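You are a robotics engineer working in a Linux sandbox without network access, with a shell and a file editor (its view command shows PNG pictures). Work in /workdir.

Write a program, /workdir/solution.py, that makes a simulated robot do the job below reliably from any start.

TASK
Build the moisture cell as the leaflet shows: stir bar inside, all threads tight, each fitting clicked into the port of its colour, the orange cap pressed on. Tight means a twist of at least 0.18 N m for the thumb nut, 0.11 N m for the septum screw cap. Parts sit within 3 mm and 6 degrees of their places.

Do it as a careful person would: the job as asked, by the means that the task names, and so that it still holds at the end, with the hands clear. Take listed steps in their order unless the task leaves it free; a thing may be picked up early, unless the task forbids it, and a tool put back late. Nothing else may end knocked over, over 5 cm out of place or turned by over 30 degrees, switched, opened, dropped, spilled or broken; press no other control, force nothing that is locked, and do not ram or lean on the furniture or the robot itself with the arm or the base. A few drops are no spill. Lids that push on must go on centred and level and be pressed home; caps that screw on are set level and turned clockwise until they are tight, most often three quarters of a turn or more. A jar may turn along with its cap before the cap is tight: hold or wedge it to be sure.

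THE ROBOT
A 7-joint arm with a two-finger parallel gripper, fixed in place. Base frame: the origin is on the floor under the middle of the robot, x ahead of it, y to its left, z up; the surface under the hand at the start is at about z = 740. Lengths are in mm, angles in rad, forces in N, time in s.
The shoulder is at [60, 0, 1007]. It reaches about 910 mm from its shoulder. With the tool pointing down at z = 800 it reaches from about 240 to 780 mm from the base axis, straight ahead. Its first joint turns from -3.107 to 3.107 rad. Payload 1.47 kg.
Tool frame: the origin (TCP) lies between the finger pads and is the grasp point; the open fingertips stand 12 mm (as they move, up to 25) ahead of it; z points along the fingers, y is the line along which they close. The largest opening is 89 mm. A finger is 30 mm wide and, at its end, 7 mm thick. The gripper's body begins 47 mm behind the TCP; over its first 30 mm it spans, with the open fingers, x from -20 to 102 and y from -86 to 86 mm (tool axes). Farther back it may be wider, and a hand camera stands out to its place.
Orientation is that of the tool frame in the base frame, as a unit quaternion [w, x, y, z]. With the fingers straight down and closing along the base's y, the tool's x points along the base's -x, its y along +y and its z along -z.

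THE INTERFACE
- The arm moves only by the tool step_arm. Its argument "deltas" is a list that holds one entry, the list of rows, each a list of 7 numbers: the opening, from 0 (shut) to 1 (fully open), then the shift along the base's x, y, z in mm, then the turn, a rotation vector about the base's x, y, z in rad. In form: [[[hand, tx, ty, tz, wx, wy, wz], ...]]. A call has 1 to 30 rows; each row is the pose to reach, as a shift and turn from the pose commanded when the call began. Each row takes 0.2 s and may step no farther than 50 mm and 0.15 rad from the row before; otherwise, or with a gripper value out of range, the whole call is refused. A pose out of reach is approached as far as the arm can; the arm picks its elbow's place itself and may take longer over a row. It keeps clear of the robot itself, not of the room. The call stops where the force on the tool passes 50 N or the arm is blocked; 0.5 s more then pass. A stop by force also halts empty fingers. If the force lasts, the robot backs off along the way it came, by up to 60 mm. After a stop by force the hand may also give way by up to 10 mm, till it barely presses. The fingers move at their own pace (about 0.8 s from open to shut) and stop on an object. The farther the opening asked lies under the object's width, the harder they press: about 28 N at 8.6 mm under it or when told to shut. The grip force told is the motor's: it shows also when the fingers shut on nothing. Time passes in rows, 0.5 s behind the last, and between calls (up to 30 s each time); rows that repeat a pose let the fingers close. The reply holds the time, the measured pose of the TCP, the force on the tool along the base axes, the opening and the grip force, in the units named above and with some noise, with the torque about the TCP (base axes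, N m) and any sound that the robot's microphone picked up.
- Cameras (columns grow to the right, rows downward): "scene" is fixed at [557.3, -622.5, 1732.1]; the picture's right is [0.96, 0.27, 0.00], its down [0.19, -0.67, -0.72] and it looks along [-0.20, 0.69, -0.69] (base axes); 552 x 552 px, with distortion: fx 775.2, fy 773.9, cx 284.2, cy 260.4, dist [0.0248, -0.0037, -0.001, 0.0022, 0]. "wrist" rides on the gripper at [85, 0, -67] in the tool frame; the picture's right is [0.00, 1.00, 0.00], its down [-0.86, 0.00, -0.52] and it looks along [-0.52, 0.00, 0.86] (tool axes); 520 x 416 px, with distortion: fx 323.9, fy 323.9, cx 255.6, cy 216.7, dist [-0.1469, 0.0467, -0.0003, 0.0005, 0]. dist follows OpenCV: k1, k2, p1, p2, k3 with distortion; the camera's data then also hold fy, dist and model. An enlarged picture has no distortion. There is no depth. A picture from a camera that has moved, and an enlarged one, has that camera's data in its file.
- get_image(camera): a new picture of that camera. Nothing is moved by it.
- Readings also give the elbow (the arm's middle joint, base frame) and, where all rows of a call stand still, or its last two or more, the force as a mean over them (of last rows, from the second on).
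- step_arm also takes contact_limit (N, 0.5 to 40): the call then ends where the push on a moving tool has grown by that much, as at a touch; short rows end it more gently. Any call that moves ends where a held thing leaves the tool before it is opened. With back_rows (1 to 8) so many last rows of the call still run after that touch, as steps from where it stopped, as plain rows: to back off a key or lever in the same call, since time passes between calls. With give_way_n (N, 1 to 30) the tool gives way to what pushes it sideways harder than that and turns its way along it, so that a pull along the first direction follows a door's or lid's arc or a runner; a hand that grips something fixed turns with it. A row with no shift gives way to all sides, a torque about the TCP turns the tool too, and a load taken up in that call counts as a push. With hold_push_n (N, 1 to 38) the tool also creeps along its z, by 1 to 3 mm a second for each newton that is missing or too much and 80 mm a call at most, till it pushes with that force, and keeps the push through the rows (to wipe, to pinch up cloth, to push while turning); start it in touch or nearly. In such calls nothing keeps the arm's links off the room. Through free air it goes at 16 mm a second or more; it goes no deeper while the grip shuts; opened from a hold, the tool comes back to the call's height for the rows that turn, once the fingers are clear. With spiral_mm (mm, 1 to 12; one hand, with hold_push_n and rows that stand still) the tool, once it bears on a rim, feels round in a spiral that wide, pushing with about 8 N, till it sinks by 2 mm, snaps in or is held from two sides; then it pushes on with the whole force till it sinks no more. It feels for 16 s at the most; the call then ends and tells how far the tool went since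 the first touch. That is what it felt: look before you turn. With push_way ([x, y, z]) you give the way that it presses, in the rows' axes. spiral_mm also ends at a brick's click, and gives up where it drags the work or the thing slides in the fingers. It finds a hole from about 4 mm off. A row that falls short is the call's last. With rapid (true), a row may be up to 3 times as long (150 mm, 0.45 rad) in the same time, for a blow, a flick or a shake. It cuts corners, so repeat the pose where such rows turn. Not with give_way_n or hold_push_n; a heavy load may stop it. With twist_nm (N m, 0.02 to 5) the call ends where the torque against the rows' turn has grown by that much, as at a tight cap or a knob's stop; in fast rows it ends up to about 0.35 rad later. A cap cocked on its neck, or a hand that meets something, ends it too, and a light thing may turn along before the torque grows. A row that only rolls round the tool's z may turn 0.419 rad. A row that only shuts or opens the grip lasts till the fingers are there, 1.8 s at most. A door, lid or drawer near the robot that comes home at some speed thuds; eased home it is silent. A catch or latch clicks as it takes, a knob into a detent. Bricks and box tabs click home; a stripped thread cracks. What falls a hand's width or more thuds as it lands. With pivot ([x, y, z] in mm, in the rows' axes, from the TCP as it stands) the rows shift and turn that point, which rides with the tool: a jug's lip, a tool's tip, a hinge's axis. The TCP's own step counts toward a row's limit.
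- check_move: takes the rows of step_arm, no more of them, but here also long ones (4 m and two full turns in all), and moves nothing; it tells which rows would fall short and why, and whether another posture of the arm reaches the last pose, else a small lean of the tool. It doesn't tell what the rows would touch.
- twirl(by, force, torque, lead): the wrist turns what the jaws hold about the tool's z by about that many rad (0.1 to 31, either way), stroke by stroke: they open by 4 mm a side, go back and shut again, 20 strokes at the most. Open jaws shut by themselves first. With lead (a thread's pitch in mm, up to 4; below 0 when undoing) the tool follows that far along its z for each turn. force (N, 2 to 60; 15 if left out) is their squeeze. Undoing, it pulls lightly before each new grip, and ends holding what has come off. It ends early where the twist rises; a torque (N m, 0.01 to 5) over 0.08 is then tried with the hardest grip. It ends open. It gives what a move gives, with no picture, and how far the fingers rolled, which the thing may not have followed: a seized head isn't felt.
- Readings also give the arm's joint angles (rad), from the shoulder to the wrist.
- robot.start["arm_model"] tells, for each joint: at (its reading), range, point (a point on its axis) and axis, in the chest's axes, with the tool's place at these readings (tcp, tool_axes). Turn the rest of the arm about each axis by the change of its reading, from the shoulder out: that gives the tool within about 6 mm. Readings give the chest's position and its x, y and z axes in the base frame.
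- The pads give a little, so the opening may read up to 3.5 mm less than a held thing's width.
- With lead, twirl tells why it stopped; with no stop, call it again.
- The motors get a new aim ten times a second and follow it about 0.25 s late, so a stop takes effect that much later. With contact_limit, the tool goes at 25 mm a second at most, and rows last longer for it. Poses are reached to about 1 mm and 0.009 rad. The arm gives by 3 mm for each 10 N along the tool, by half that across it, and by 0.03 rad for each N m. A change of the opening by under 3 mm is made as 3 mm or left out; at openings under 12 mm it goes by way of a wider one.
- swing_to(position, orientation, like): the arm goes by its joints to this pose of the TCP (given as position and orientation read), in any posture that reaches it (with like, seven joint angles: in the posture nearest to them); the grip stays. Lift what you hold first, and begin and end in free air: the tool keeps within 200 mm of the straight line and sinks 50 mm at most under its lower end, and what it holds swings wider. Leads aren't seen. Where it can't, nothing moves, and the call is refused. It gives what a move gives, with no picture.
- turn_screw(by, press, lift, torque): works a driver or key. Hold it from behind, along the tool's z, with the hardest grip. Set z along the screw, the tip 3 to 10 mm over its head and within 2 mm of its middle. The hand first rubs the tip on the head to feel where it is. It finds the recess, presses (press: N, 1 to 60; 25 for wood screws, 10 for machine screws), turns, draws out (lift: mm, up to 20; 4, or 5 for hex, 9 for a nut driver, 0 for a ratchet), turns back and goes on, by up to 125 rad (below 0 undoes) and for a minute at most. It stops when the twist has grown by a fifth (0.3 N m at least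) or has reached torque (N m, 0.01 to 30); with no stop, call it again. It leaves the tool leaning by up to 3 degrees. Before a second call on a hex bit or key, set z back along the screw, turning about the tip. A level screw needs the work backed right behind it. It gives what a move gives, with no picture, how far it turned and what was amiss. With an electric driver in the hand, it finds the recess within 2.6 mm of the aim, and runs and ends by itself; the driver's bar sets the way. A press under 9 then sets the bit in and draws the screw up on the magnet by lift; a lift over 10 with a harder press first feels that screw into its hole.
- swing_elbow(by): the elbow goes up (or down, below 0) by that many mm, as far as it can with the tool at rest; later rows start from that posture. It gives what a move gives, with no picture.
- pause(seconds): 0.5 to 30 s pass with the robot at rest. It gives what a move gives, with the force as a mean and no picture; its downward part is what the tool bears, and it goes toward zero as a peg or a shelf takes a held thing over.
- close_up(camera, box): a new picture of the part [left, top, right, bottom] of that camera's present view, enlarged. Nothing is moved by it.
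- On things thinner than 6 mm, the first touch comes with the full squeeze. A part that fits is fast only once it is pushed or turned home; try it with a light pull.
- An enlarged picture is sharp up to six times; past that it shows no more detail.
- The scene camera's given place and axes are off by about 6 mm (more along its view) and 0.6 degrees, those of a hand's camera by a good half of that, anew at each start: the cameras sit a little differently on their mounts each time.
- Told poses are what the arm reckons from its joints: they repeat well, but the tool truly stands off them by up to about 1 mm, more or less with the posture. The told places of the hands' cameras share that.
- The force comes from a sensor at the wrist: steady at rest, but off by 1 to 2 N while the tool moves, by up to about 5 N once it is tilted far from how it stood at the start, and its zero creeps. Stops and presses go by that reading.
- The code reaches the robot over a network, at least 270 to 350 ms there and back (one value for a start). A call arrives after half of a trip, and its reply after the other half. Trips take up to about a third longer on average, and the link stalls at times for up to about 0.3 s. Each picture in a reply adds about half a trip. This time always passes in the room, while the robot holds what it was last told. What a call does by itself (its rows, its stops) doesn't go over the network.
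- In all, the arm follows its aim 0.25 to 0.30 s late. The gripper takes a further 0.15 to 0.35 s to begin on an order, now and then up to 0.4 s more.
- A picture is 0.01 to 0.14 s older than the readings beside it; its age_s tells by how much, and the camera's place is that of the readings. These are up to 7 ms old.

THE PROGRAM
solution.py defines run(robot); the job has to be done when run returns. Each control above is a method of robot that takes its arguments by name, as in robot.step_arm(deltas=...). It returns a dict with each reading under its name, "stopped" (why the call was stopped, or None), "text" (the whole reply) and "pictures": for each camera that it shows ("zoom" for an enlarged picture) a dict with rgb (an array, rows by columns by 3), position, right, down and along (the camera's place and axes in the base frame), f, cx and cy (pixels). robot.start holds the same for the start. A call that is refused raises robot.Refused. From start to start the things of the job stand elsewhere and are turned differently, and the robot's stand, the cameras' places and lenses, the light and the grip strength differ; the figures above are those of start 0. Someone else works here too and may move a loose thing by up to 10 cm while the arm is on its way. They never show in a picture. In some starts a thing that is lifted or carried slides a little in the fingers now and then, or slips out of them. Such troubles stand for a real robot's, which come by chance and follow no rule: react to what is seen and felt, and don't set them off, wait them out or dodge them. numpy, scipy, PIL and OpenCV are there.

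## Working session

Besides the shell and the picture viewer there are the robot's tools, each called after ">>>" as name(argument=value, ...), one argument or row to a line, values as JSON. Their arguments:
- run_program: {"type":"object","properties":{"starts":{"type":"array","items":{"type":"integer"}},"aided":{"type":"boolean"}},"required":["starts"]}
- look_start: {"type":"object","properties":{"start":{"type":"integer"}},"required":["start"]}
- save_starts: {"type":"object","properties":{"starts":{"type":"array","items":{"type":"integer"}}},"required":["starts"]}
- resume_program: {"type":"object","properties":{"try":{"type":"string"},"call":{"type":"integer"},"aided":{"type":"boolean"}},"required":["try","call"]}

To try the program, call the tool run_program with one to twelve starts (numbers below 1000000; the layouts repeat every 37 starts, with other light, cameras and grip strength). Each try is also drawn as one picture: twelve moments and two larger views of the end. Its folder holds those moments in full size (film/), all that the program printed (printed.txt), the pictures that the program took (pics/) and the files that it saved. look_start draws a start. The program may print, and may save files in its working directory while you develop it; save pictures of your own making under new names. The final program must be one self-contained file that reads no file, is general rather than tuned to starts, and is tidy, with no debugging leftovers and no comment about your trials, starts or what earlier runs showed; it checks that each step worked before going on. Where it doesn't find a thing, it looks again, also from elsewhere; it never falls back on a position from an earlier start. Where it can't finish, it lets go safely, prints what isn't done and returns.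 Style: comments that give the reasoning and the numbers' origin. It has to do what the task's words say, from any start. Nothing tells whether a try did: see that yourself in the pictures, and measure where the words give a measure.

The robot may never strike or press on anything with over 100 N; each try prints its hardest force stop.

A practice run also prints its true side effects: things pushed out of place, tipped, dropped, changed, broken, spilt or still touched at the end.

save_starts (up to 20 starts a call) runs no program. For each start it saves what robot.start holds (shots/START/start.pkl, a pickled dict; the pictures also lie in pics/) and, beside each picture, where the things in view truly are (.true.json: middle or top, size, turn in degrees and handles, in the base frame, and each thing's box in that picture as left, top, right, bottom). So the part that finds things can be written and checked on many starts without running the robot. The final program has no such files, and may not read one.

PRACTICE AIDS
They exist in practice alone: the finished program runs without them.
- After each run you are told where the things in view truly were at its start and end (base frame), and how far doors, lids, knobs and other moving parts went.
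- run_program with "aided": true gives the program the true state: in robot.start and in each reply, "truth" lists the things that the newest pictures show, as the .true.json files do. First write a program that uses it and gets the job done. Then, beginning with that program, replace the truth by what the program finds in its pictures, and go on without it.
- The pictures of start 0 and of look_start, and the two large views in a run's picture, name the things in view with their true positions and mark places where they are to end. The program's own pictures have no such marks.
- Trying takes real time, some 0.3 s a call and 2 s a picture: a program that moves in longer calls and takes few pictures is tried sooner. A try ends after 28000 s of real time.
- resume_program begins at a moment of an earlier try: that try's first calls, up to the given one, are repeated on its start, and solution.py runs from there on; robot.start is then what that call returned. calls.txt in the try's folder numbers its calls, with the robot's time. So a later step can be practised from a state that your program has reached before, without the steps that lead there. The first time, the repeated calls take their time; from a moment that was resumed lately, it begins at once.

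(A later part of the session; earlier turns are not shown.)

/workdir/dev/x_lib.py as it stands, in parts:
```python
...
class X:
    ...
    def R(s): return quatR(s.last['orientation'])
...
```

View /workdir/v/a.png

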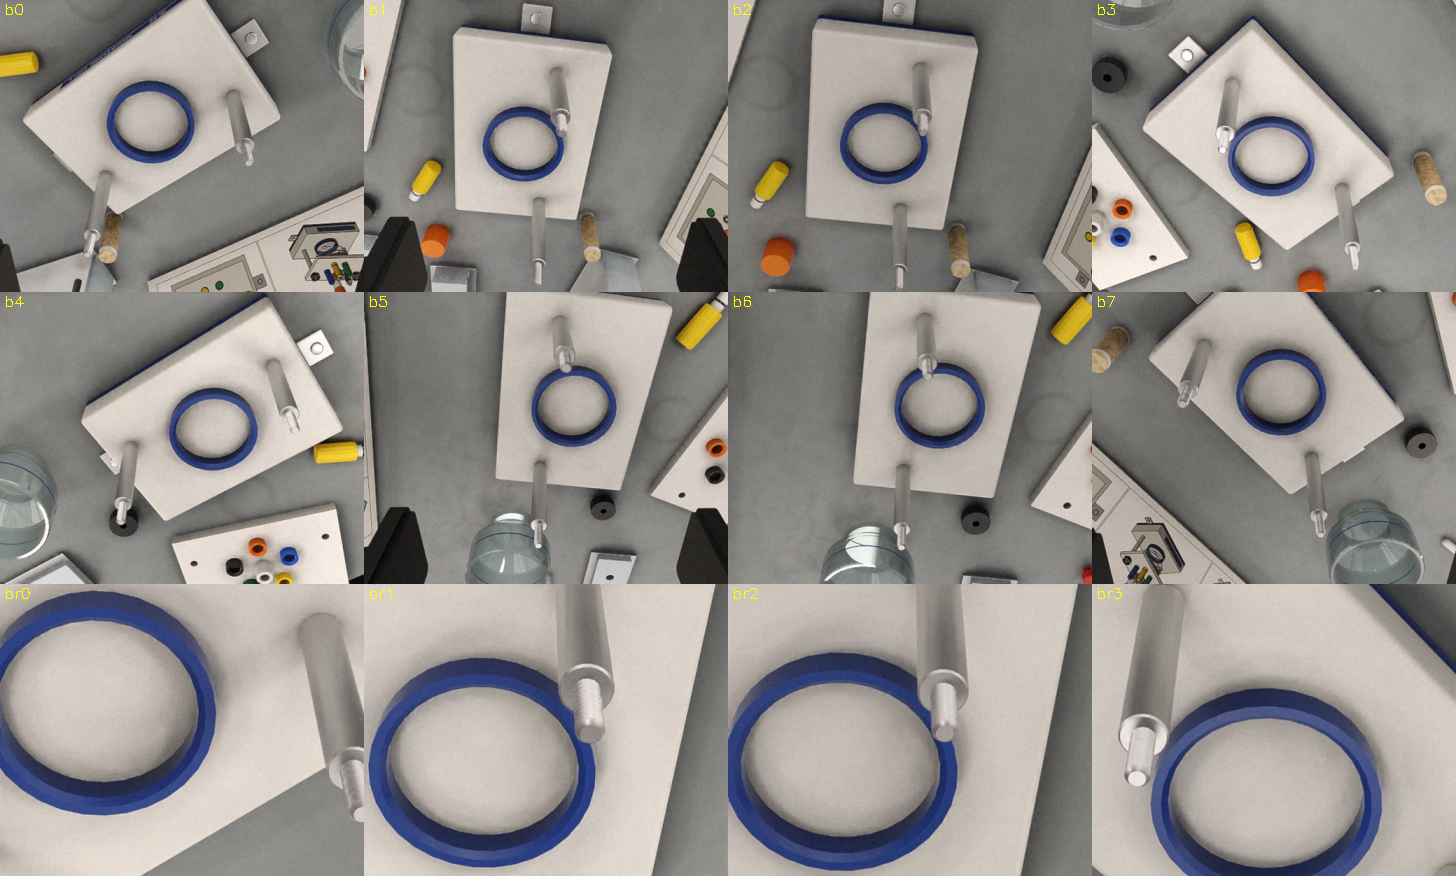

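View /workdir/v/b.png

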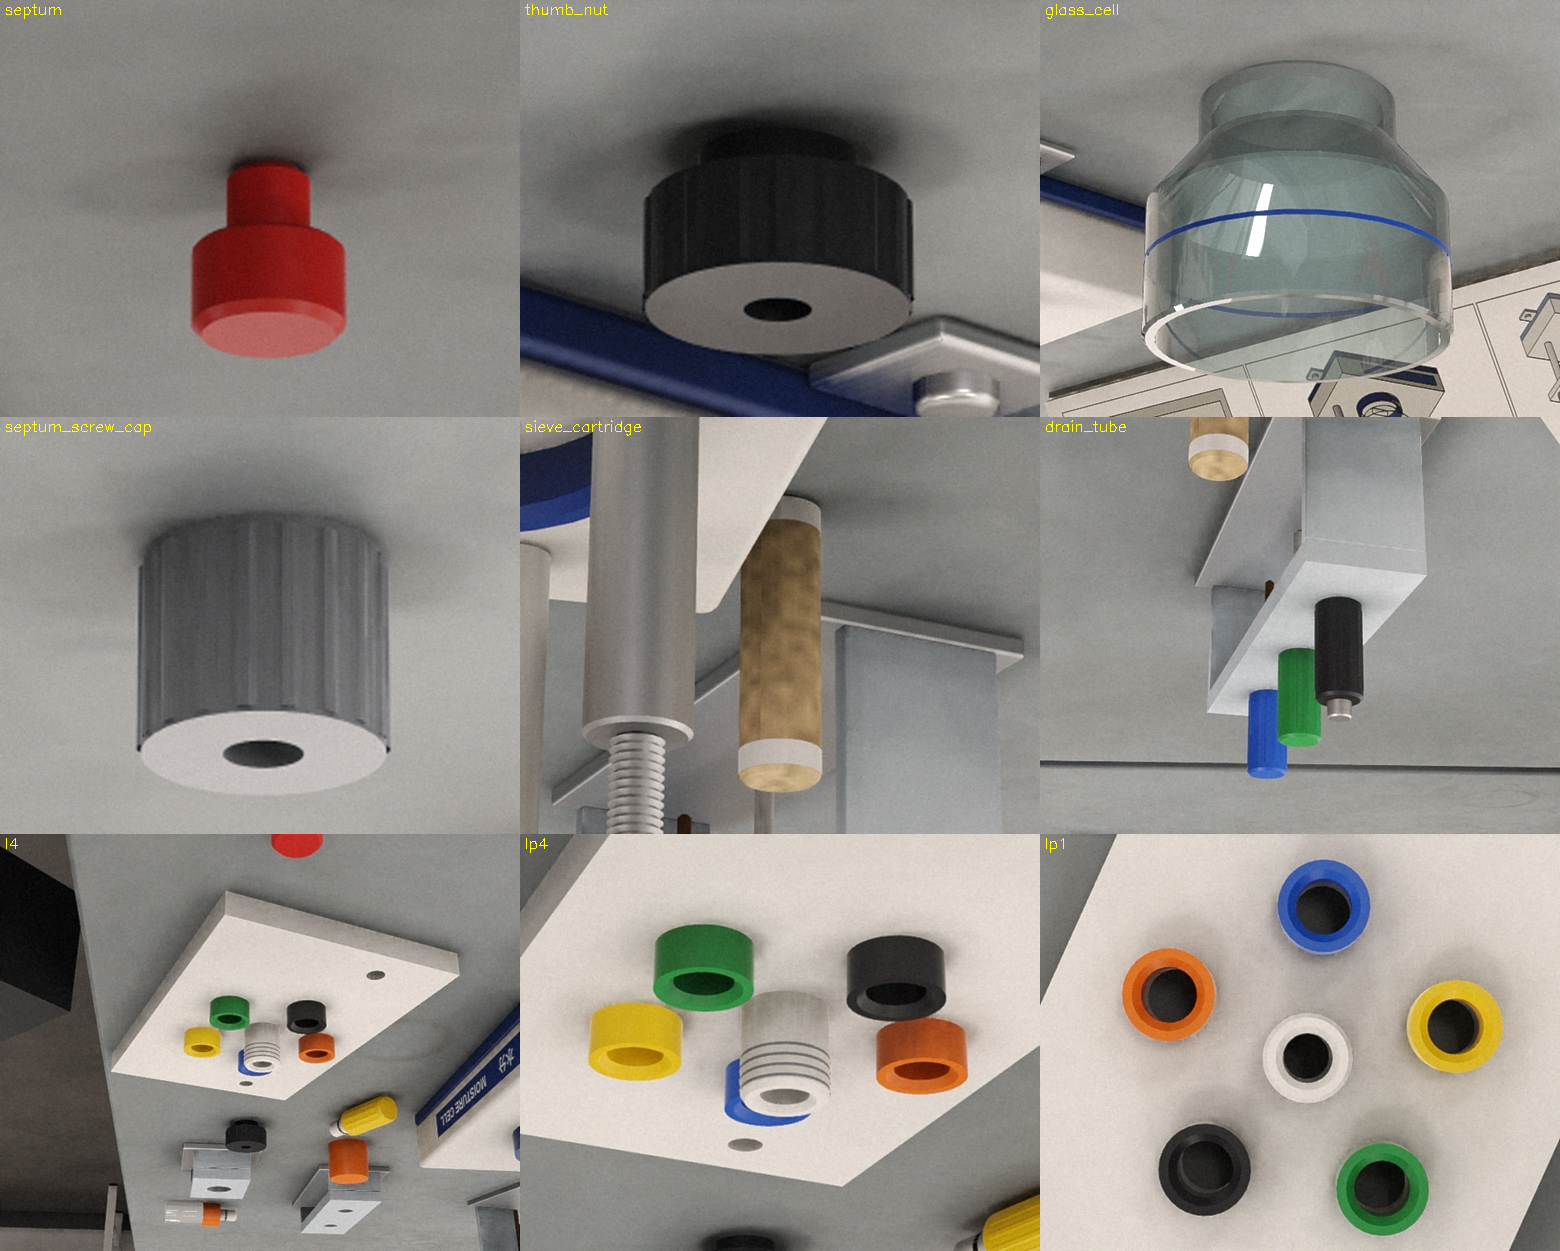

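```bash
cd /workdir; mkdir -p src; cat > src/10_geometry.py <<'EOF'
import itertools
import math

import cv2
import numpy as np
from scipy import ndimage
from scipy.spatial.transform import Rotation

EX, EY, UP = np.eye(3)


# ---------------------------------------------------------------- geometry

def unit(v):
    v = np.asarray(v, float)
    return v / np.maximum(np.linalg.norm(v, axis=-1, keepdims=True), 1e-12)


def norm(v):
    return float(np.linalg.norm(v))


def wrap(angle):
    return (angle + math.pi) % (2 * math.pi) - math.pi


def turn(rotvec):
    return cv2.Rodrigues(np.asarray(rotvec, float))[0]


def rotvec_of(R):
    return Rotation.from_matrix(R).as_rotvec()


def heading(angle):
    return np.array([math.cos(angle), math.sin(angle), 0.0])


def bearing(v):
    return math.atan2(v[1], v[0])


def angle_between(a, b):
    return math.atan2(norm(np.cross(a, b)), float(np.dot(a, b)))


def shortest_turn(a, b):
    """The smallest rotation that takes direction a to direction b."""
    return turn(unit(np.cross(a, b)) * angle_between(a, b))


class Pose:
    """A rigid placement: R holds the frame's axes as columns, p is its origin."""

    def __init__(self, p=(0, 0, 0), R=None):
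        self.p = np.array(p, float)
        self.R = np.eye(3) if R is None else np.array(R, float)

    def __call__(self, points):
        return np.asarray(points, float) @ self.R.T + self.p

    def __mul__(self, other):
        return Pose(self(other.p), self.R @ other.R)

    def local(self, points):
        return (np.asarray(points, float) - self.p) @ self.R

    def inverse(self):
        return Pose(-self.p @ self.R, self.R.T)

    def shifted(self, shift):
        return Pose(self.p + shift, self.R)

    def turned(self, R, about):
        return Pose(about + R @ (self.p - about), R @ self.R)

    @property
    def axis(self):
        return self.R[:, 2]

    @property
    def yaw(self):
        return bearing(self.R[:, 0])


def upright(p, yaw=0.0):
    return Pose(p, turn(UP * yaw))


class Lathe:
    """A solid of revolution about its z: outer and inner outlines as (height, radius), rising."""

    def __init__(self, outer, inner=None, at=(0, 0, 0), clear=False):
        self.outer = np.array(outer, float)
        self.inner = None if inner is None else np.array(inner, float)
        self.at = np.array(at, float)
        self.clear = clear
        self.low, self.high = self.outer[0, 0], self.outer[-1, 0]
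        self.radius = self.outer[:, 1].max()

    def edges(self, eye, spacing):
        """Points and tangents of the rims and of the flanks that the eye sees edge-on."""
        eye = eye - self.at
        points, tangents = [], []
        for outline in (self.outer, self.inner):
            for h, r in () if outline is None else outline:
                if r > 0:
                    n = int(np.clip(2 * math.pi * r / spacing, 12, 120))
                    a = (np.arange(n) + 0.5) * 2 * math.pi / n
                    points.append(np.column_stack([r * np.cos(a), r * np.sin(a), np.full(n, h)]))
                    tangents.append(np.column_stack([-np.sin(a), np.cos(a), np.zeros(n)]))
        for (h0, r0), (h1, r1) in zip(self.outer, self.outer[1:]):
            if h1 - h0 < 2.5:
                continue
            cosine = (r0 + (r1 - r0) / (h1 - h0) * (eye[2] - h0)) / max(math.hypot(*eye[:2]), 1e-6)
            if abs(cosine) < 1:
                n = int(np.clip((h1 - h0) / spacing, 2, 40))
                for side in (-1, 1):
                    out = heading(bearing(eye) + side * math.acos(cosine))
                    a, b = out * r0 + UP * h0, out * r1 + UP * h1
                    points.append(a + np.outer((np.arange(n) + 0.5) / n, b - a))
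                    tangents.append(np.tile(unit(b - a), (n, 1)))
        return np.vstack(points) + self.at, np.vstack(tangents)

    def holds(self, points, margin):
        q = points - self.at
        h, r = q[..., 2], np.hypot(q[..., 0], q[..., 1])
        inside = (h > self.low + margin) & (h < self.high - margin)
        inside &= r < np.interp(h, *self.outer.T) - margin
        if self.inner is not None:
            inside &= r > np.interp(h, *self.inner.T, left=-1, right=-1) + margin
        return inside

    def distance(self, points):
        """Distance to the stack of cylinders that enclose the outer outline."""
        q = points - self.at
        h, r = q[..., 2], np.hypot(q[..., 0], q[..., 1])
        best = np.inf
        for (h0, r0), (h1, r1) in zip(self.outer, self.outer[1:]):
            if h1 > h0:
                a, b = r - max(r0, r1), np.maximum(h0 - h, h - h1)
                best = np.minimum(best, np.hypot(np.maximum(a, 0), np.maximum(b, 0))
                                  + np.minimum(np.maximum(a, b), 0))
        return best

    def corners(self):
        r = self.radius
        return np.array(list(itertools.product((-r, r), (-r, r), (self.low, self.high)))) + self.at


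class Block:
    """A box, given by its spans along x, y and z."""
    clear = False

    def __init__(self, x, y, z):
        self.spans = np.array([sorted(x), sorted(y), sorted(z)], float)
        self.middle = self.spans.mean(1)
        self.half = (self.spans[:, 1] - self.spans[:, 0]) / 2

    def edges(self, eye, spacing):
        points, tangents = [], []
        for k in range(3):
            i, j = (k + 1) % 3, (k + 2) % 3
            n = int(min(2 * self.half[k] / spacing, 40))
            for a, b in itertools.product(self.spans[i], self.spans[j]):
                line = np.zeros((n, 3))
                line[:, k] = self.spans[k, 0] + (np.arange(n) + 0.5) / max(n, 1) * 2 * self.half[k]
                line[:, i], line[:, j] = a, b
                points.append(line)
                tangents.append(np.tile(np.eye(3)[k], (n, 1)))
        return np.vstack(points), np.vstack(tangents)

    def holds(self, points, margin):
        return (np.abs(points - self.middle) < self.half - margin).all(-1)

    def distance(self, points):
        d = np.abs(points - self.middle) - self.half
        return np.linalg.norm(np.maximum(d, 0), axis=-1) + np.minimum(d.max(-1), 0)

    def corners(self):
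        return np.array(list(itertools.product(*self.spans)))


def hidden(points, eye, solids):
    """Which of the points an opaque solid hides from the eye (all in the solids' frame)."""
    rays = unit(eye - points)
    covered = np.zeros(len(points), bool)
    for solid in solids:
        if solid.clear:
            continue
        # Walk each ray only over the stretch where it crosses the solid's bounding box.
        corners = solid.corners()
        with np.errstate(divide='ignore', invalid='ignore'):
            a, b = (corners[0] - points) / rays, (corners[-1] - points) / rays
        enter = np.maximum(np.nanmax(np.minimum(a, b), axis=1), 0.3)
        leave = np.minimum(np.nanmin(np.maximum(a, b), axis=1), np.linalg.norm(eye - points, axis=1))
        k = np.flatnonzero((leave > enter) & ~covered)
        if len(k):
            share = np.linspace(0, 1, 40) ** 1.5
            steps = enter[k, None] + (leave - enter)[k, None] * share
            covered[k] = solid.holds(points[k, None] + steps[..., None] * rays[k, None], 0.05).any(1)
    return covered


def outline(solids, pose, eye, spacing, screens=()):
    """The visible edge points and tangents of a thing, in its own frame.

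    screens are other things that may stand in the way, as (solids, pose)."""
    own_eye = pose.local(eye)
    parts = [solid.edges(own_eye, spacing) for solid in solids]
    points, tangents = (np.vstack(column) for column in zip(*parts))
    keep = ~hidden(points, own_eye, solids)
    for other, place in screens:
        keep &= ~hidden(place.local(pose(points)), place.local(eye), other)
    return points[keep], tangents[keep]
EOF
cat > src/20_vision.py <<'EOF'


# ---------------------------------------------------------------- pictures and model fitting

class View:
    """One picture with its camera; `mount` corrects the told place of that camera."""

    def __init__(self, picture, mount=None):
        self.rgb = np.asarray(picture['rgb'], np.float32)
        self.size = np.array(self.rgb.shape[1::-1])
        self.focal = np.array([picture['f'], picture.get('fy', picture['f'])])
        self.centre = np.array([picture['cx'], picture['cy']])
        self.lens = np.array(picture.get('dist', np.zeros(5)), float)
        axes = np.column_stack([picture['right'], picture['down'], picture['along']])
        self.told = Pose(picture['position'], Rotation.from_matrix(axes).as_matrix())
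        self.camera = self.told if mount is None else self.told * mount
        self.screens = []

    @property
    def eye(self):
        return self.camera.p

    def project(self, points, camera=None):
        q = (camera or self.camera).local(points)
        depth = np.maximum(q[..., 2], 1e-3)
        x, y = np.clip(q[..., 0] / depth, -1.6, 1.6), np.clip(q[..., 1] / depth, -1.6, 1.6)
        k1, k2, p1, p2, k3 = self.lens
        r2 = x * x + y * y
        radial = 1 + r2 * (k1 + r2 * (k2 + r2 * k3))
        bent = np.stack([x * radial + 2 * p1 * x * y + p2 * (r2 + 2 * x * x),
                         y * radial + p1 * (r2 + 2 * y * y) + 2 * p2 * x * y], -1)
        return bent * self.focal + self.centre

    def at_height(self, pixel, z):
        """Where the ray through a pixel meets the level z."""
        K = np.array([[self.focal[0], 0, self.centre[0]], [0, self.focal[1], self.centre[1]], [0, 0, 1]])
        x, y = cv2.undistortPoints(np.array([[pixel]], float), K, self.lens)[0, 0]
        ray = self.camera.R @ [x, y, 1]
        return self.eye + ray * (z - self.eye[2]) / ray[2]

    def scale(self, point):
        """Pixels per mm at a point."""
        return self.focal[0] / max(self.camera.local(point)[2], 1.0)

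    def shows(self, pixels, border=2):
        return ((pixels >= border) & (pixels < self.size - 1 - border)).all(-1)

    def sample(self, pixels, image=None):
        grid = np.asarray(pixels, np.float32).reshape(len(pixels), -1, 2)
        values = cv2.remap(self.rgb if image is None else image, grid, None, cv2.INTER_LINEAR,
                           borderMode=cv2.BORDER_REPLICATE)
        return values.reshape(*np.shape(pixels)[:-1], -1)

    def normals(self, points, tangents):
        """Pixels of edge points and the unit normals of the edges there."""
        pixels = self.project(points)
        along = unit(self.project(points + 0.1 * tangents) - pixels)
        return pixels, np.column_stack([-along[:, 1], along[:, 0]])


def toned(rgb):
    """Square-root tone scale: edges between two dark faces count nearly as much as bright ones."""
    return np.sqrt(np.maximum(rgb, 0) + 12) * 22


def find_edges(view, pixels, normals, reach):
    """The strongest near colour step along each normal: its offset in pixels and its height."""
    steps = np.arange(-math.ceil(reach) - 4, math.ceil(reach) + 4.1, 0.5)
    along = normals[:, ::-1] * [1, -1]
    line = pixels[:, None] + steps[None, :, None] * normals[:, None]
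    profile = toned(sum(view.sample(line + k * along[:, None]) for k in (-2, -1, 0, 1, 2)) / 5)
    slope = ndimage.gaussian_filter1d(profile, 2.0, axis=1, order=1, mode='nearest')
    strength = np.sqrt((slope ** 2).mean(-1)) * 6
    mid, before, after = strength[:, 1:-1], strength[:, :-2], strength[:, 2:]
    offsets = steps[1:-1]
    peak = (mid >= before) & (mid > after) & (np.abs(offsets) <= reach)
    best = np.argmax(peak * np.sqrt(mid) * np.exp(-(offsets / reach) ** 2), axis=1)
    k = np.arange(len(best))
    a, b, c = before[k, best], mid[k, best], after[k, best]
    fine = np.clip(0.25 * (a - c) / np.minimum(a - 2 * b + c, -1e-6), -0.25, 0.25)
    return offsets[best] + fine, b * peak[k, best]


def match_edges(view, solids, pose, reach_mm):
    """Pairs the visible model edges with the picture's: own points, found pixels, normals, weights."""
    scale = view.scale(pose.p)
    points, tangents = outline(solids, pose, view.eye, max(0.9, 4 / scale), view.screens)
    pixels, normals = view.normals(pose(points), tangents @ pose.R.T)
    keep = view.shows(pixels, 4)
    points, pixels, normals = points[keep], pixels[keep], normals[keep]
    if not len(points):
        return points, pixels, normals, np.zeros(0)
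    offsets, strength = find_edges(view, pixels, normals, max(reach_mm * scale, 1.8))
    # Grain gives steps of about 3 on this tone scale; true edges give 10 and more.
    return points, pixels + offsets[:, None] * normals, normals, np.clip((strength - 4) / 14, 0, 1)


def solve(misfit, x, weights, softness, stiffness):
    """Gauss-Newton with Cauchy weights; `stiffness` ties each unknown weakly to zero."""
    for _ in range(4):
        r = misfit(x)
        J = np.column_stack([(misfit(x + 1e-4 * e) - r) / 1e-4 for e in np.eye(len(x))])
        w = weights / (1 + (r / softness) ** 2)
        A = J.T @ (J * w[:, None]) + np.diag(stiffness)
        x = x - np.linalg.solve(A, J.T @ (w * r) + stiffness * x)
    return x


def nudged(pose, freedom, x, about):
    """The pose after moving by x along the freedoms: rows of (shift in mm, turn in rad about `about`)."""
    move = x @ freedom
    return pose.turned(turn(move[3:]), about).shifted(move[:3])


def freedoms(shifts=(), turns=()):
    """Turns are scaled to 1/30 rad a unit, so that a unit moves a part's edge by about 1 mm."""
    return np.array([[*s, 0, 0, 0] for s in shifts] + [[0, 0, 0, *np.divide(t, 30)] for t in turns], float)


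def middle_of(solids):
    corners = np.vstack([solid.corners() for solid in solids])
    return (corners.min(0) + corners.max(0)) / 2


def fit(views, solids, pose, freedom, reaches=(1.5, 0.8, 0.4, 0.3), stiffness=0.002):
    """Moves a model along its freedoms till its edges lie on those of the pictures.

    Gives the pose and the share of the model's edges that the pictures bear out."""
    start, about = pose, pose(middle_of(solids))
    x = np.zeros(len(freedom))
    stiffness = np.broadcast_to(stiffness, x.shape)
    for reach in reaches:
        pairs = [match_edges(view, solids, pose, reach) for view in views]
        weights = np.concatenate([pair[3] for pair in pairs])
        if weights.sum() < 6:
            return start, 0.0
        scales = [view.scale(about) for view in views]

        def misfit(y):
            moved = nudged(start, freedom, y, about)
            return np.concatenate([((view.project(moved(points)) - found) * normals).sum(1) / scale
                                   for view, scale, (points, found, normals, _) in zip(views, scales, pairs)])

        pixel = np.concatenate([np.full(len(pair[3]), 1 / scale) for pair, scale in zip(pairs, scales)])
        x = solve(misfit, x, weights, np.maximum(reach / 3, 0.5 * pixel), stiffness)
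        pose = nudged(start, freedom, x, about)
    close = np.abs(misfit(x)) < np.maximum(0.25, 0.9 * pixel)
    return pose, float((close * np.minimum(weights * 3, 1)).mean())
EOF
cat > dev/tools.py <<'EOF'
import pickle, sys, glob, json, os, time
def load_src(g, upto='99'):
    for f in sorted(glob.glob('/workdir/src/*.py')):
        if os.path.basename(f)[:2]<=upto: exec(compile(open(f).read(),f,'exec'),g)
import numpy as np, cv2
np.set_printoptions(precision=2, suppress=True, linewidth=200)
def pk(f): return pickle.load(open(f,'rb'))
def draw(g, view, things, k=1, spacing=0.8, im=None, col=(0,255,0)):
    if im is None: im=cv2.resize(view.rgb[...,::-1].clip(0,255).astype(np.uint8),None,fx=k,fy=k,interpolation=cv2.INTER_CUBIC)
    for solids,pose in things:
        P,T=g['outline'](solids,pose,view.eye,spacing,view.screens)
        for u in view.project(pose(P)):
            u=(u+0.5)*k-0.5
            cv2.circle(im,(int(u[0]*8),int(u[1]*8)),6,col,-1,cv2.LINE_AA,3)
    return im
def grid(ims,cols,out):
    H=max(i.shape[0] for i in ims); W=max(i.shape[1] for i in ims)
    ims=[cv2.copyMakeBorder(i,0,H-i.shape[0],0,W-i.shape[1],0) for i in ims]
    while len(ims)%cols: ims.append(np.zeros_like(ims[0]))
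    cv2.imwrite(out,np.vstack([np.hstack(ims[i:i+cols]) for i in range(0,len(ims),cols)]))
EOF
cat > dev/m1.py <<'EOF'
from tools import *
load_src(globals(),'20')
d='/workdir/runs/004_start0/'
V=lambda n,m=None:View(pk(d+n+'.pkl'),m)
# rough hand measurements
def tri(obs):
    A=np.zeros((3,3));b=np.zeros(3)
    for v,u in obs:
        r=unit(v.at_height(u,740)-v.eye); M=np.eye(3)-np.outer(r,r); A+=M; b+=M@v.eye
    return np.linalg.solve(A,b)
f=lambda x,y,c,r:((x-364*c)/.7,(y-291.5*r)/.7)
B=[V('b%d'%i) for i in range(8)]
print('ring',tri([(B[0],f(150,124,0,0)),(B[1],f(523,146,1,0)),(B[3],f(1271,158,3,0)),(B[4],f(213,431,0,1)),(B[5],f(573,408,1,1)),(B[7],f(1281,394,3,1))]))
print('studA',tri([(B[0],f(249,160,0,0)),(B[1],f(562,131,1,0)),(B[3],f(1222,148,3,0)),(B[4],f(122,519,0,1)),(B[5],f(539,544,1,1)),(B[7],f(1320,532,3,1))]))
print('studB',tri([(B[0],f(89,252,0,0)),(B[1],f(538,281,1,0)),(B[3],f(1354,264,3,0)),(B[4],f(294,427,0,1)),(B[5],f(566,366,1,1)),(B[7],f(1183,402,3,1))]))
print('studA foot',tri([(B[0],f(234,97,0,0)),(B[1],f(558,74,1,0)),(B[3],f(1232,85,3,0)),(B[4],f(130,447,0,1)),(B[5],f(540,467,1,1)),(B[7],f(1312,458,3,1))]))
v=V('lp1')
for n,u in dict(blue=(284,73),orange=(129,160),yellow=(415,192),black=(164,335),green=(342,355)).items(): print(n,v.at_height(u,758))
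print(v.at_height((267,223),768), v.scale([218,284,758]))
v=V('l1'); cv2.imwrite('/workdir/v/a.png',np.hstack([V('l1').rgb[...,::-1],V('l0').rgb[...,::-1],V('b1').rgb[...,::-1]]))
EOF
cd dev; python3 m1.py
```

```text
ring [371.93 374.54 789.08]
studA [342.42 431.41 869.76]
studB [428.47 344.98 869.09]
studA foot [342.5  431.81 784.36]
blue [233.02 266.   758.  ]
orange [238.09 296.83 758.  ]
yellow [202.32 261.04 758.  ]
black [210.19 311.24 758.  ]
green [187.9  288.95 758.  ]
[214.46 284.72 768.  ] 5.686765328056428[ WARN:0@0.455] global loadsave.cpp:1063 imwrite_ Unsupported depth image for selected encoder is fallbacked to CV_8U.
```

View /workdir/v/a.png

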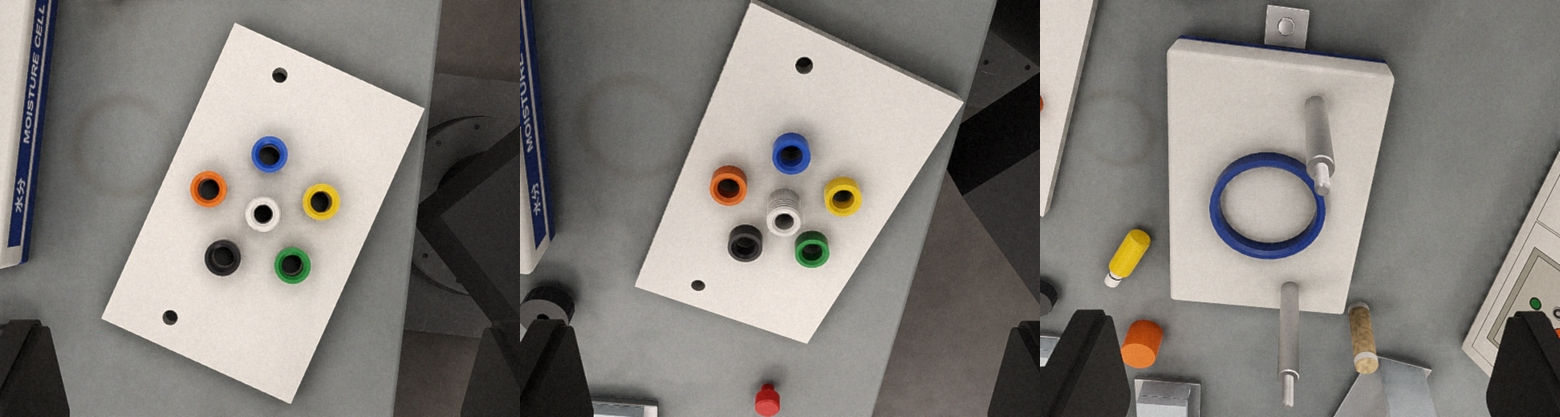

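```bash
cd /workdir/dev; cat > metro.py <<'EOF'
from tools import *
load_src(globals(),'20')
def joint(jobs,P,free,reaches,verbose=True,soft=None):
    """jobs: list of (view, builder(P)->(solids,pose)); P dict of params incl. m0..m5"""
    P=dict(P)
    def mount(P): return Pose([P['m0'],P['m1'],P['m2']],turn(np.array([P['m3'],P['m4'],P['m5']])/300))
    def pts(v,b,P,eye,sp):
        S,pose=b(P); e=[s.edges(eye,sp) for s in S]
        return np.vstack([a for a,_ in e]),np.vstack([t for _,t in e]),S,pose
    for reach in reaches:
        rs=[];Js=[];ws=[];px=[];per=[]
        for v,b in jobs:
            v.camera=v.told*mount(P)
            S,pose=b(P); sc=v.scale(pose.p); sp=max(0.9,4/sc)*1.00123; eye=pose.local(v.eye)
            X,T,S,pose=pts(v,b,P,eye,sp)
            u,n=v.normals(pose(X),T@pose.R.T)
            k=~hidden(X,eye,S)&v.shows(u,4)
            off,st=find_edges(v,u[k],n[k],max(reach*sc,1.8))
            J=[]
            for f in free:
                Q=dict(P);Q[f]+=1e-5
                X2,_,_,pose2=pts(v,b,Q,eye,sp)
                if len(X2)!=len(X): J.append(np.zeros(k.sum())); continue
                u2=v.project(pose2(X2[k]),v.told*mount(Q))
                J.append(((u2-u[k])*n[k]).sum(1)/1e-5/sc)
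            rs.append(-off/sc);Js.append(np.array(J).T);ws.append(np.clip((st-4)/14,0,1));px.append(np.full(k.sum(),1/sc))
        r=np.concatenate(rs);J=np.vstack(Js);w0=np.concatenate(ws);px=np.concatenate(px)
        x=solve(lambda y:r+J@y,np.zeros(len(free)),w0,np.maximum(reach/3,0.5*px),np.full(len(free),0.02))
        for f,dx in zip(free,x):P[f]+=dx
    if verbose:
        print({k:round(float(P[k]),2) for k in free})
        print('median res per view',[round(float(np.median(np.abs(a+b@x)[c>0.5])),2) for a,b,c in zip(rs,Js,ws)])
    for v,b in jobs: v.camera=v.told*mount(P)
    return P
EOF
cat > m2.py <<'EOF'
from metro import *
d='/workdir/runs/004_start0/'
V=lambda n,m=None:View(pk(d+n+'.pkl'),m)
def lid(P):
    S=[Block((-P['lx'],P['lx']),(-P['ly'],P['ly']),(0,P['lt']))]
    for k in range(5):
        S.append(Lathe([(P['lt'],P['pr']),(P['ph'],P['pr'])],[(P['ph']-P['pc'],P['pi']),(P['ph'],P['pi2'])],heading(np.pi/2+k*2*np.pi/5)*P['pR']))
    S.append(Lathe([(P['lt'],P['nr']),(P['nh']-1,P['nr']),(P['nh'],P['nr']-1)],[(P['nh']-P['nc'],P['ni']),(P['nh'],P['ni2'])]))
    for s in (-1,1): S.append(Lathe([(P['lt'],P['hr'])],at=(s*P['hx'],P['hy'],0),clear=True))
    return S,upright([P['Lx'],P['Ly'],P['Lz']],P['La']/50)
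def base(P):
    S=[Block((-P['bx'],P['bx']),(-P['by'],P['by']),(0,P['bh']))]
    S.append(Lathe([(P['bh'],P['rr']),(P['rh'],P['rr'])],[(P['bh'],P['ri']),(P['rh']-P['rc'],P['ri']),(P['rh'],P['ri2'])]))
    for s in (-1,1): S.append(Lathe([(P['bh'],P['sr']),(P['sh'],P['sr']),(P['sh'],P['tr']),(P['th']-1,P['tr']),(P['th'],P['tr']-1)],at=(s*P['sx'],P['sy'],0)))
    return S,upright([P['Bx'],P['By'],740],P['Ba']/50)
P=dict(m0=0,m1=0,m2=0,m3=0,m4=0,m5=0,lx=78,ly=50,lt=10,pr=8,ph=18,pc=1.5,pi=5.1,pi2=6.7,pR=26.6,nr=7.5,nh=28,nc=1.5,ni=4.2,ni2=5.7,hr=3.4,hx=61,hy=20,Lx=218,Ly=284,Lz=740,La=np.radians(-63)*50,
 bx=85,by=60,bh=42,rr=29,rh=50,ri=24.5,rc=2,ri2=26.5,sr=6,sh=112,tr=3,th=130,sx=61,sy=20,Bx=371.9,By=374.5,Ba=np.radians(-45)*50)
LJ=[(V('l%d'%i),lid) for i in range(5)]+[(V('lp%d'%i),lid) for i in range(5)]
BJ=[(V('b%d'%i),base) for i in range(8)]+[(V('br%d'%i),base) for i in range(8)]
M=['m%d'%i for i in range(6)]
P=joint(LJ[:5],P,['Lx','Ly','La','m0','m1','m2'],[8,6,4,3,2])
P=joint(LJ,P,['Lx','Ly','La','Lz','pR','hx','hy']+M,[2,2,1.5,1,1,.7])
LS='lx ly lt pr ph pc pi pi2 pR nr nh nc ni ni2 hr hx hy'.split()
P=joint(LJ,P,['Lx','Ly','La','Lz']+M+LS,[1,.7,.5,.4,.4])
P=joint(BJ,P,['Bx','By','Ba','bh','rh','rr','ri','bx','by'],[4,3,2,1.5,1])
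BS='bx by bh rr rh ri rc ri2 sr sh tr th sx sy'.split()
P=joint(BJ,P,['Bx','By','Ba']+BS,[2,2,1.5,1,.7,.5])
Q=joint(BJ,P,['Bx','By','Ba']+BS+M,[1,.7,.5,.4,.4])
P=joint(BJ+LJ,P,['Bx','By','Ba','Lx','Ly','La','Lz']+LS+BS+M,[1,.7,.5,.4,.4])
pickle.dump(P,open('P0.pkl','wb'))
g=globals()
grid([draw(g,v,[b(P)],1.5,1.5) for v,b in (LJ[0],LJ[9],BJ[1],BJ[11])],2,'/workdir/v/a.png')
EOF
time python3 m2.py
```

```text
{'Lx': 217.34, 'Ly': 283.92, 'La': -54.97, 'm0': -0.88, 'm1': -3.23, 'm2': -10.27}
median res per view [0.39, 0.51, 0.42, 0.39, 0.31]
{'Lx': 217.2, 'Ly': 284.01, 'La': -54.78, 'Lz': 740.55, 'pR': 27.93, 'hx': 63.82, 'hy': 19.99, 'm0': -2.47, 'm1': -2.12, 'm2': -11.19, 'm3': 0.69, 'm4': 1.52, 'm5': -0.67}
median res per view [0.2, 0.16, 0.14, 0.17, 0.12, 0.31, 0.24, 0.3, 0.28, 0.19]
{'Lx': 217.2, 'Ly': 284.01, 'La': -54.81, 'Lz': 740.62, 'm0': -2.36, 'm1': -2.0, 'm2': -10.29, 'm3': 0.84, 'm4': 1.39, 'm5': -0.51, 'lx': 77.66, 'ly': 49.83, 'lt': 9.88, 'pr': 8.35, 'ph': 17.84, 'pc': 1.48, 'pi': 5.05, 'pi2': 6.64, 'pR': 27.84, 'nr': 8.01, 'nh': 27.72, 'nc': 1.1, 'ni': 4.27, 'ni2': 5.57, 'hr': 3.45, 'hx': 63.61, 'hy': 19.92}
median res per view [0.15, 0.09, 0.12, 0.11, 0.11, 0.07, 0.1, 0.07, 0.09, 0.05]
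{'Bx': 371.37, 'By': 374.24, 'Ba': -39.5, 'bh': 41.66, 'rh': 46.97, 'rr': 28.96, 'ri': 25.56, 'bx': 85.71, 'by': 57.56}
median res per view [0.61, 0.36, 0.46, 0.54, 0.51, 0.46, 0.41, 0.46, 0.58, 0.23, 0.32, 0.39, 0.53, 0.3, 0.45, 0.46]
{'Bx': 372.03, 'By': 373.48, 'Ba': -39.33, 'bx': 85.7, 'by': 58.01, 'bh': 39.6, 'rr': 28.74, 'rh': 44.08, 'ri': 26.43, 'rc': 4.63, 'ri2': 28.77, 'sr': 5.9, 'sh': 110.43, 'tr': 2.92, 'th': 129.25, 'sx': 63.64, 'sy': 20.01}
median res per view [0.29, 0.31, 0.29, 0.17, 0.29, 0.41, 0.33, 0.31, 0.11, 0.09, 0.21, 0.19, 0.22, 0.12, 0.32, 0.06]
{'Bx': 372.09, 'By': 373.39, 'Ba': -39.34, 'bx': 85.71, 'by': 58.78, 'bh': 32.95, 'rr': 28.87, 'rh': 39.13, 'ri': 27.48, 'rc': 6.17, 'ri2': 28.88, 'sr': 5.93, 'sh': 106.03, 'tr': 2.96, 'th': 124.91, 'sx': 63.94, 'sy': 20.11, 'm0': -2.35, 'm1': -3.65, 'm2': -7.6, 'm3': 1.48, 'm4': 1.55, 'm5': -0.99}
median res per view [0.21, 0.15, 0.21, 0.17, 0.24, 0.2, 0.18, 0.26, 0.11, 0.16, 0.15, 0.2, 0.14, 0.15, 0.25, 0.14]
{'Bx': 372.13, 'By': 373.39, 'Ba': -39.27, 'Lx': 217.22, 'Ly': 284.01, 'La': -54.69, 'Lz': 740.45, 'lx': 77.84, 'ly': 49.93, 'lt': 9.85, 'pr': 8.34, 'ph': 17.85, 'pc': 1.48, 'pi': 5.03, 'pi2': 6.64, 'pR': 27.91, 'nr': 8.02, 'nh': 27.8, 'nc': 1.15, 'ni': 4.24, 'ni2': 5.58, 'hr': 3.46, 'hx': 63.75, 'hy': 19.97, 'bx': 85.53, 'by': 58.58, 'bh': 37.27, 'rr': 28.84, 'rh': 43.48, 'ri': 27.48, 'rc': 6.2, 'ri2': 28.85, 'sr': 5.93, 'sh': 110.05, 'tr': 2.94, 'th': 129.1, 'sx': 63.85, 'sy': 20.09, 'm0': -2.63, 'm1': -1.63, 'm2': -10.86, 'm3': 1.31, 'm4': 1.73, 'm5': -1.2}
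median res per view [0.22, 0.25, 0.25, 0.21, 0.22, 0.24, 0.16, 0.23, 0.08, 0.16, 0.16, 0.17, 0.18, 0.13, 0.26, 0.12, 0.12, 0.14, 0.1, 0.1, 0.12, 0.09, 0.12, 0.08, 0.11, 0.08]
real	0m15.864s
user	0m18.265s
sys	0m0.240s
```

View /workdir/v/a.png

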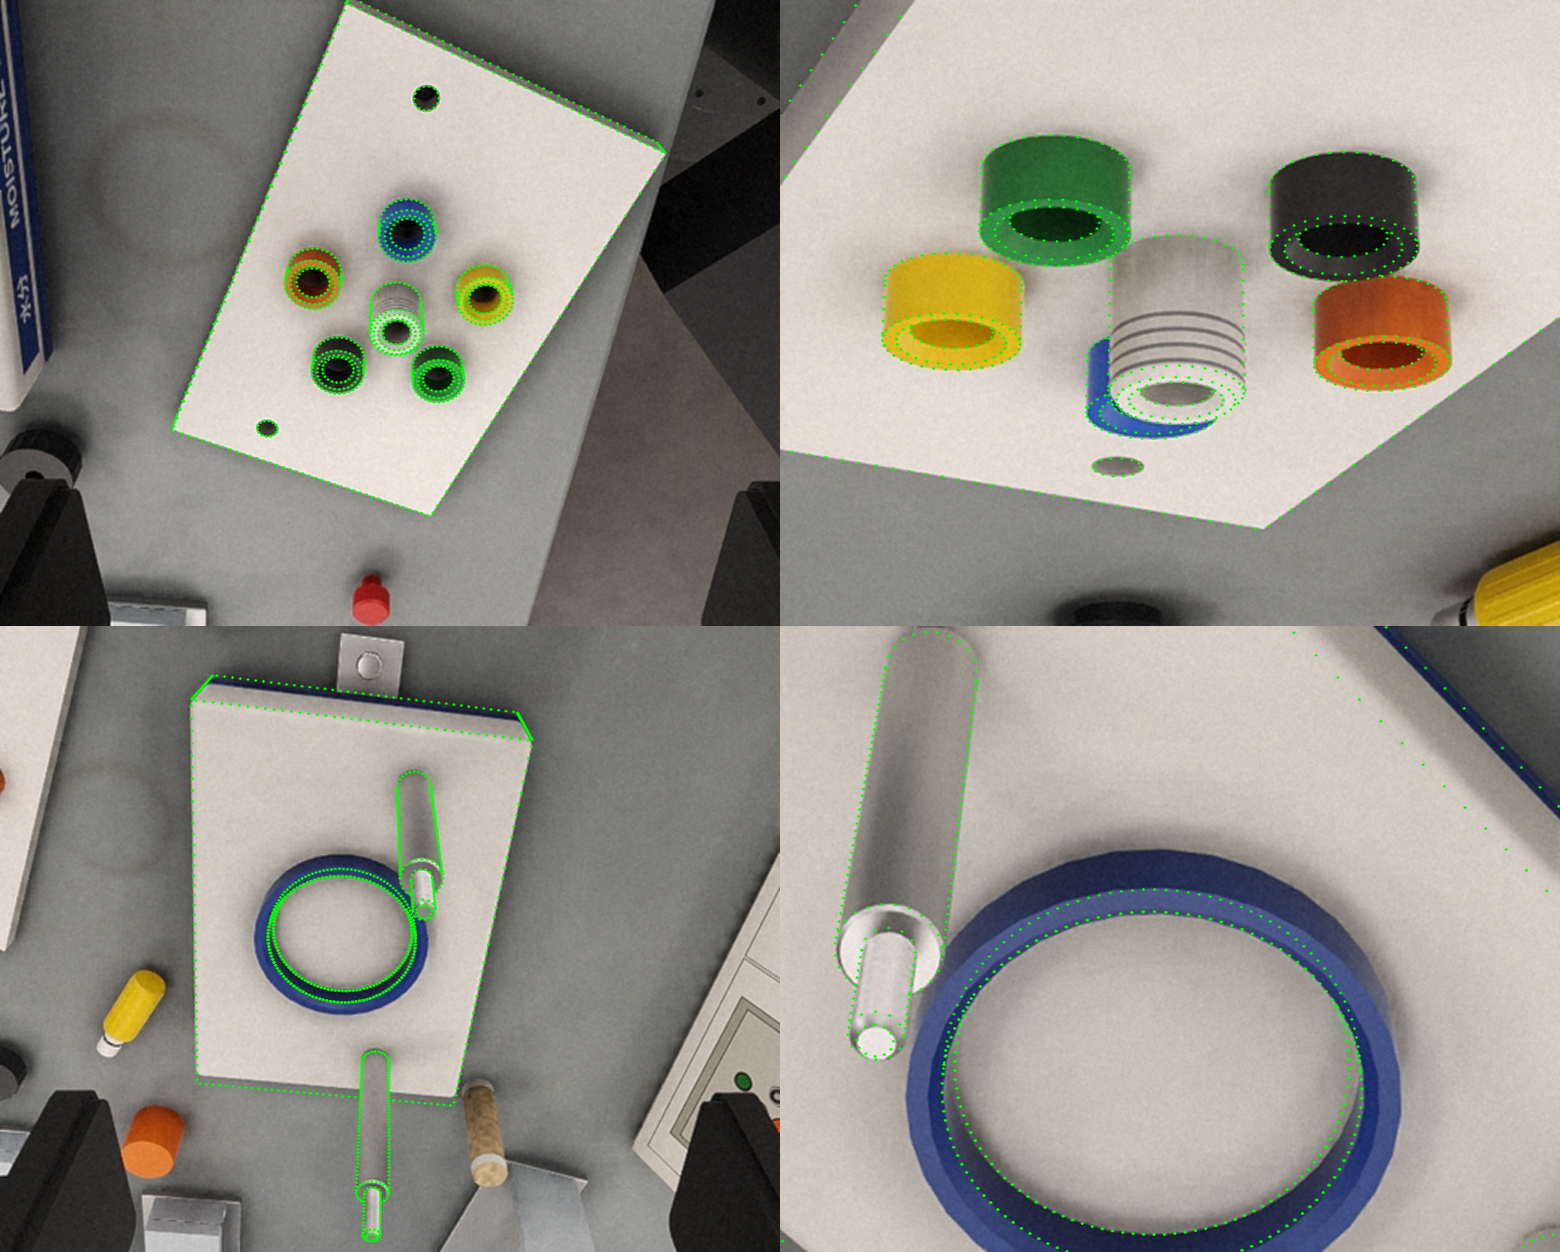

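```bash
cd /workdir/dev; python3 - <<'EOF'
s=open('m2.py').read()
a=s.index("P=joint(LJ[:5]"); 
head=s[:a]
open('m2h.py','w').write(head)
EOF
cat > m3.py <<'EOF'
exec(open('m2h.py').read())
P=pk('P0.pkl'); P.update(rr=32,ri=26.5,ri2=29,rc=2.5,bh=36,rh=46,by=58,bx=85, lx=78,ly=50,lt=10,ph=18,pR=28,nh=28,hx=64,hy=20)
BS='bx by bh rr rh ri rc ri2 sr sh tr th sx sy'.split()
P=joint(BJ,P,['Bx','By','Ba']+BS,[2,1.5,1,.7,.5])
P=joint(BJ+LJ,P,['Bx','By','Ba','Lx','Ly','La','Lz']+BS+M,[1,.7,.5,.4,.4])
pickle.dump(P,open('P1.pkl','wb'))
g=globals()
mount=Pose([P['m0'],P['m1'],P['m2']],turn(np.array([P['m3'],P['m4'],P['m5']])/300))
print('tool-frame offset',np.array([[0,1,0],[-.8566,0,-.516],[-.516,0,.8566]]).T@mount.p)
ims=[draw(g,v,[b(P)],1,1.5) for v,b in (BJ[1],BJ[11],BJ[4])]
d3='/workdir/runs/003_start0/'
def part(files,pos,build,free,init,reaches=(2.5,1.5,1,.6,.4,.3)):
    Q=dict(P); Q.update(X=pos[0],Y=pos[1],Z=pos[2]); Q.update(init)
    J=[(View(pk(f)),build) for f in files]
    Q=joint(J,Q,[f for f in ('X','Y','A') if f in Q],reaches[:4],False)
    Q=joint(J,Q,[f for f in ('X','Y','A') if f in Q]+free,reaches[2:])
    ims.extend(draw(g,v,[b(Q)],1,.8) for v,b in J[-2:])
up=lambda Q:upright([Q['X'],Q['Y'],Q['Z']])
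def lying(Q): return Pose([Q['X'],Q['Y'],Q['Z']],turn(UP*Q['A']/30)@turn(EY*np.pi/2))
two=lambda n:[d3+n+'.pkl',d+n+'.pkl']
part(two('septum'),(116,377,740),lambda Q:([Lathe([(0,Q['r0']-.7),(.7,Q['r0']),(Q['h0'],Q['r0']),(Q['h0'],Q['r1']),(Q['h1']-1,Q['r1']),(Q['h1'],Q['r1']-1)])],up(Q)),['r0','r1','h0','h1','Z'],dict(r0=4,r1=7.5,h0=8,h1=17))
part(two('thumb_nut'),(244,425,740),lambda Q:([Lathe([(0,Q['r0']),(Q['h0'],Q['r0']),(Q['h0'],Q['r1']),(Q['h1'],Q['r1'])],[(Q['h1'],Q['ri'])])],up(Q)),['r0','r1','h0','h1','ri','Z'],dict(r0=8,r1=13,h0=4.5,h1=16,ri=3.3))
part(two('septum_screw_cap'),(36,594,740),lambda Q:([Lathe([(0,Q['r1']),(Q['h1'],Q['r1'])],[(Q['h1'],Q['ri'])])],up(Q)),['r1','h1','ri','Z'],dict(r1=12,h1=20.5,ri=4))
part(two('drying_tube_cap'),(419,204,740),lambda Q:([Lathe([(0,Q['r1']),(Q['h1'],Q['r1'])])],up(Q)),['r1','h1','Z'],dict(r1=13.5,h1=25))
part(two('sieve_cartridge'),(505,352,740),lambda Q:([Lathe([(0,Q['r1']),(Q['h0'],Q['r1']),(Q['h2'],Q['r1']),(Q['h1'],Q['r1'])])],up(Q)),['r1','h1','h0','h2','Z'],dict(r1=8,h1=58,h0=5,h2=52))
part(two('glass_cell'),(275,526,740),lambda Q:([Lathe([(0,Q['r0']),(Q['h0'],Q['r0']),(Q['h2'],Q['r1']),(Q['h3'],Q['r1']),(Q['h1'],Q['r1'])],[(Q['h1'],Q['ri'])],clear=True)],up(Q)),['r0','r1','h0','h1','h2','h3','ri'],dict(r0=26,r1=42,h0=16,h2=34,h3=47,h1=72,ri=39))
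part([d3+'seal_ring.pkl'],(132,706,740),lambda Q:([Lathe([(0,Q['r1']),(Q['h1'],Q['r1'])],[(0,43),(Q['h0'],43),(Q['h0'],Q['ri']),(Q['h1'],Q['ri'])])],up(Q)),['r1','ri','h1','h0'],dict(r1=46.5,h1=12,h0=8,ri=38))
part([d3+'port_stopper.pkl'],(358+25*np.cos(np.radians(-73)),251+25*np.sin(np.radians(-73)),748),lambda Q:([Lathe([(0,Q['r0']-Q['c']),(2,Q['r0']),(Q['o0'],Q['r0']),(Q['o1'],Q['r0']),(Q['h0'],Q['r0']),(Q['h0'],Q['r1']),(Q['h1']-1,Q['r1']),(Q['h1'],Q['r1']-1)])],lying(Q)),['r0','r1','h0','h1','o0','o1','c'],dict(A=np.radians(107)*30,r0=4.8,r1=7.8,h0=16,h1=50,o0=9,o1=11,c=1.5))
part([d3+'drying_tube.pkl'],(493+33*np.cos(np.radians(42)),-2+33*np.sin(np.radians(42)),750.5),lambda Q:([Lathe([(0,Q['r0']-1.5),(2,Q['r0']),(Q['o0'],Q['r0']),(Q['o1'],Q['r0']),(Q['h0'],Q['r0']),(Q['h0'],Q['r1']),(Q['h2'],Q['r1']),(Q['h2'],Q['r2']),(Q['h1'],Q['r2'])])],lying(Q)),['r0','r1','r2','h0','h1','h2','o0','o1'],dict(A=np.radians(222)*30,r0=4.8,r1=10.5,r2=10.3,h0=16,h2=32,h1=66,o0=9,o1=11))
grid(ims[:9],3,'/workdir/v/a.png'); grid(ims[9:],3,'/workdir/v/b.png')
EOF
time python3 m3.py
```

```text
{'Bx': 372.12, 'By': 373.36, 'Ba': -39.27, 'bx': 84.61, 'by': 59.73, 'bh': 32.91, 'rr': 31.6, 'rh': 43.66, 'ri': 27.29, 'rc': 5.99, 'ri2': 28.85, 'sr': 5.91, 'sh': 109.94, 'tr': 2.94, 'th': 129.12, 'sx': 63.84, 'sy': 20.12}
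median res per view [0.22, 0.19, 0.18, 0.16, 0.25, 0.26, 0.2, 0.24, 0.11, 0.11, 0.13, 0.19, 0.15, 0.12, 0.26, 0.16]
{'Bx': 372.12, 'By': 373.32, 'Ba': -39.27, 'Lx': 217.23, 'Ly': 284.01, 'La': -54.68, 'Lz': 740.29, 'bx': 84.79, 'by': 59.89, 'bh': 32.7, 'rr': 31.09, 'rh': 43.62, 'ri': 27.75, 'rc': 6.84, 'ri2': 28.91, 'sr': 5.92, 'sh': 109.75, 'tr': 2.94, 'th': 129.21, 'sx': 63.94, 'sy': 20.16, 'm0': -2.66, 'm1': -1.59, 'm2': -11.47, 'm3': 1.36, 'm4': 1.77, 'm5': -1.21}
median res per view [0.21, 0.21, 0.18, 0.19, 0.22, 0.27, 0.21, 0.26, 0.1, 0.11, 0.12, 0.17, 0.11, 0.1, 0.21, 0.15, 0.11, 0.14, 0.1, 0.09, 0.13, 0.1, 0.13, 0.09, 0.12, 0.09]
tool-frame offset [ 7.28 -2.66 -9.  ]
{'X': 115.18, 'Y': 376.55, 'r0': 4.2, 'r1': 7.5, 'h0': 8.18, 'h1': 16.72, 'Z': 740.26}
median res per view [0.06, 0.07]
{'X': 243.52, 'Y': 425.25, 'r0': 7.74, 'r1': 13.05, 'h0': 5.22, 'h1': 16.24, 'ri': 3.3, 'Z': 739.39}
median res per view [0.08, 0.03]
{'X': 35.7, 'Y': 593.86, 'r1': 12.0, 'h1': 20.58, 'ri': 3.91, 'Z': 739.43}
median res per view [0.04, 0.05]
{'X': 418.42, 'Y': 204.24, 'r1': 13.45, 'h1': 25.05, 'Z': 739.98}
median res per view [0.05, 0.06]
{'X': 503.77, 'Y': 352.01, 'r1': 8.02, 'h1': 56.03, 'h0': 5.07, 'h2': 51.04, 'Z': 740.64}
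median res per view [0.06, 0.05]
{'X': 273.94, 'Y': 526.24, 'r0': 26.62, 'r1': 42.0, 'h0': 16.66, 'h1': 71.6, 'h2': 33.61, 'h3': 46.81, 'ri': 38.45}
median res per view [0.12, 0.14]
{'X': 130.93, 'Y': 705.86, 'r1': 46.46, 'ri': 37.86, 'h1': 11.79, 'h0': 8.66}
median res per view [0.04]
{'X': 364.22, 'Y': 226.84, 'A': 55.99, 'r0': 5.02, 'r1': 8.14, 'h0': 17.13, 'h1': 50.58, 'o0': 9.66, 'o1': 11.51, 'c': 2.3}
median res per view [0.05]
{'X': 516.18, 'Y': 20.56, 'A': 116.0, 'r0': 5.03, 'r1': 10.53, 'r2': 10.35, 'h0': 16.01, 'h1': 65.86, 'h2': 32.09, 'o0': 9.12, 'o1': 10.97}
median res per view [0.04]
real	0m7.154s
user	0m8.336s
sys	0m0.142s
```

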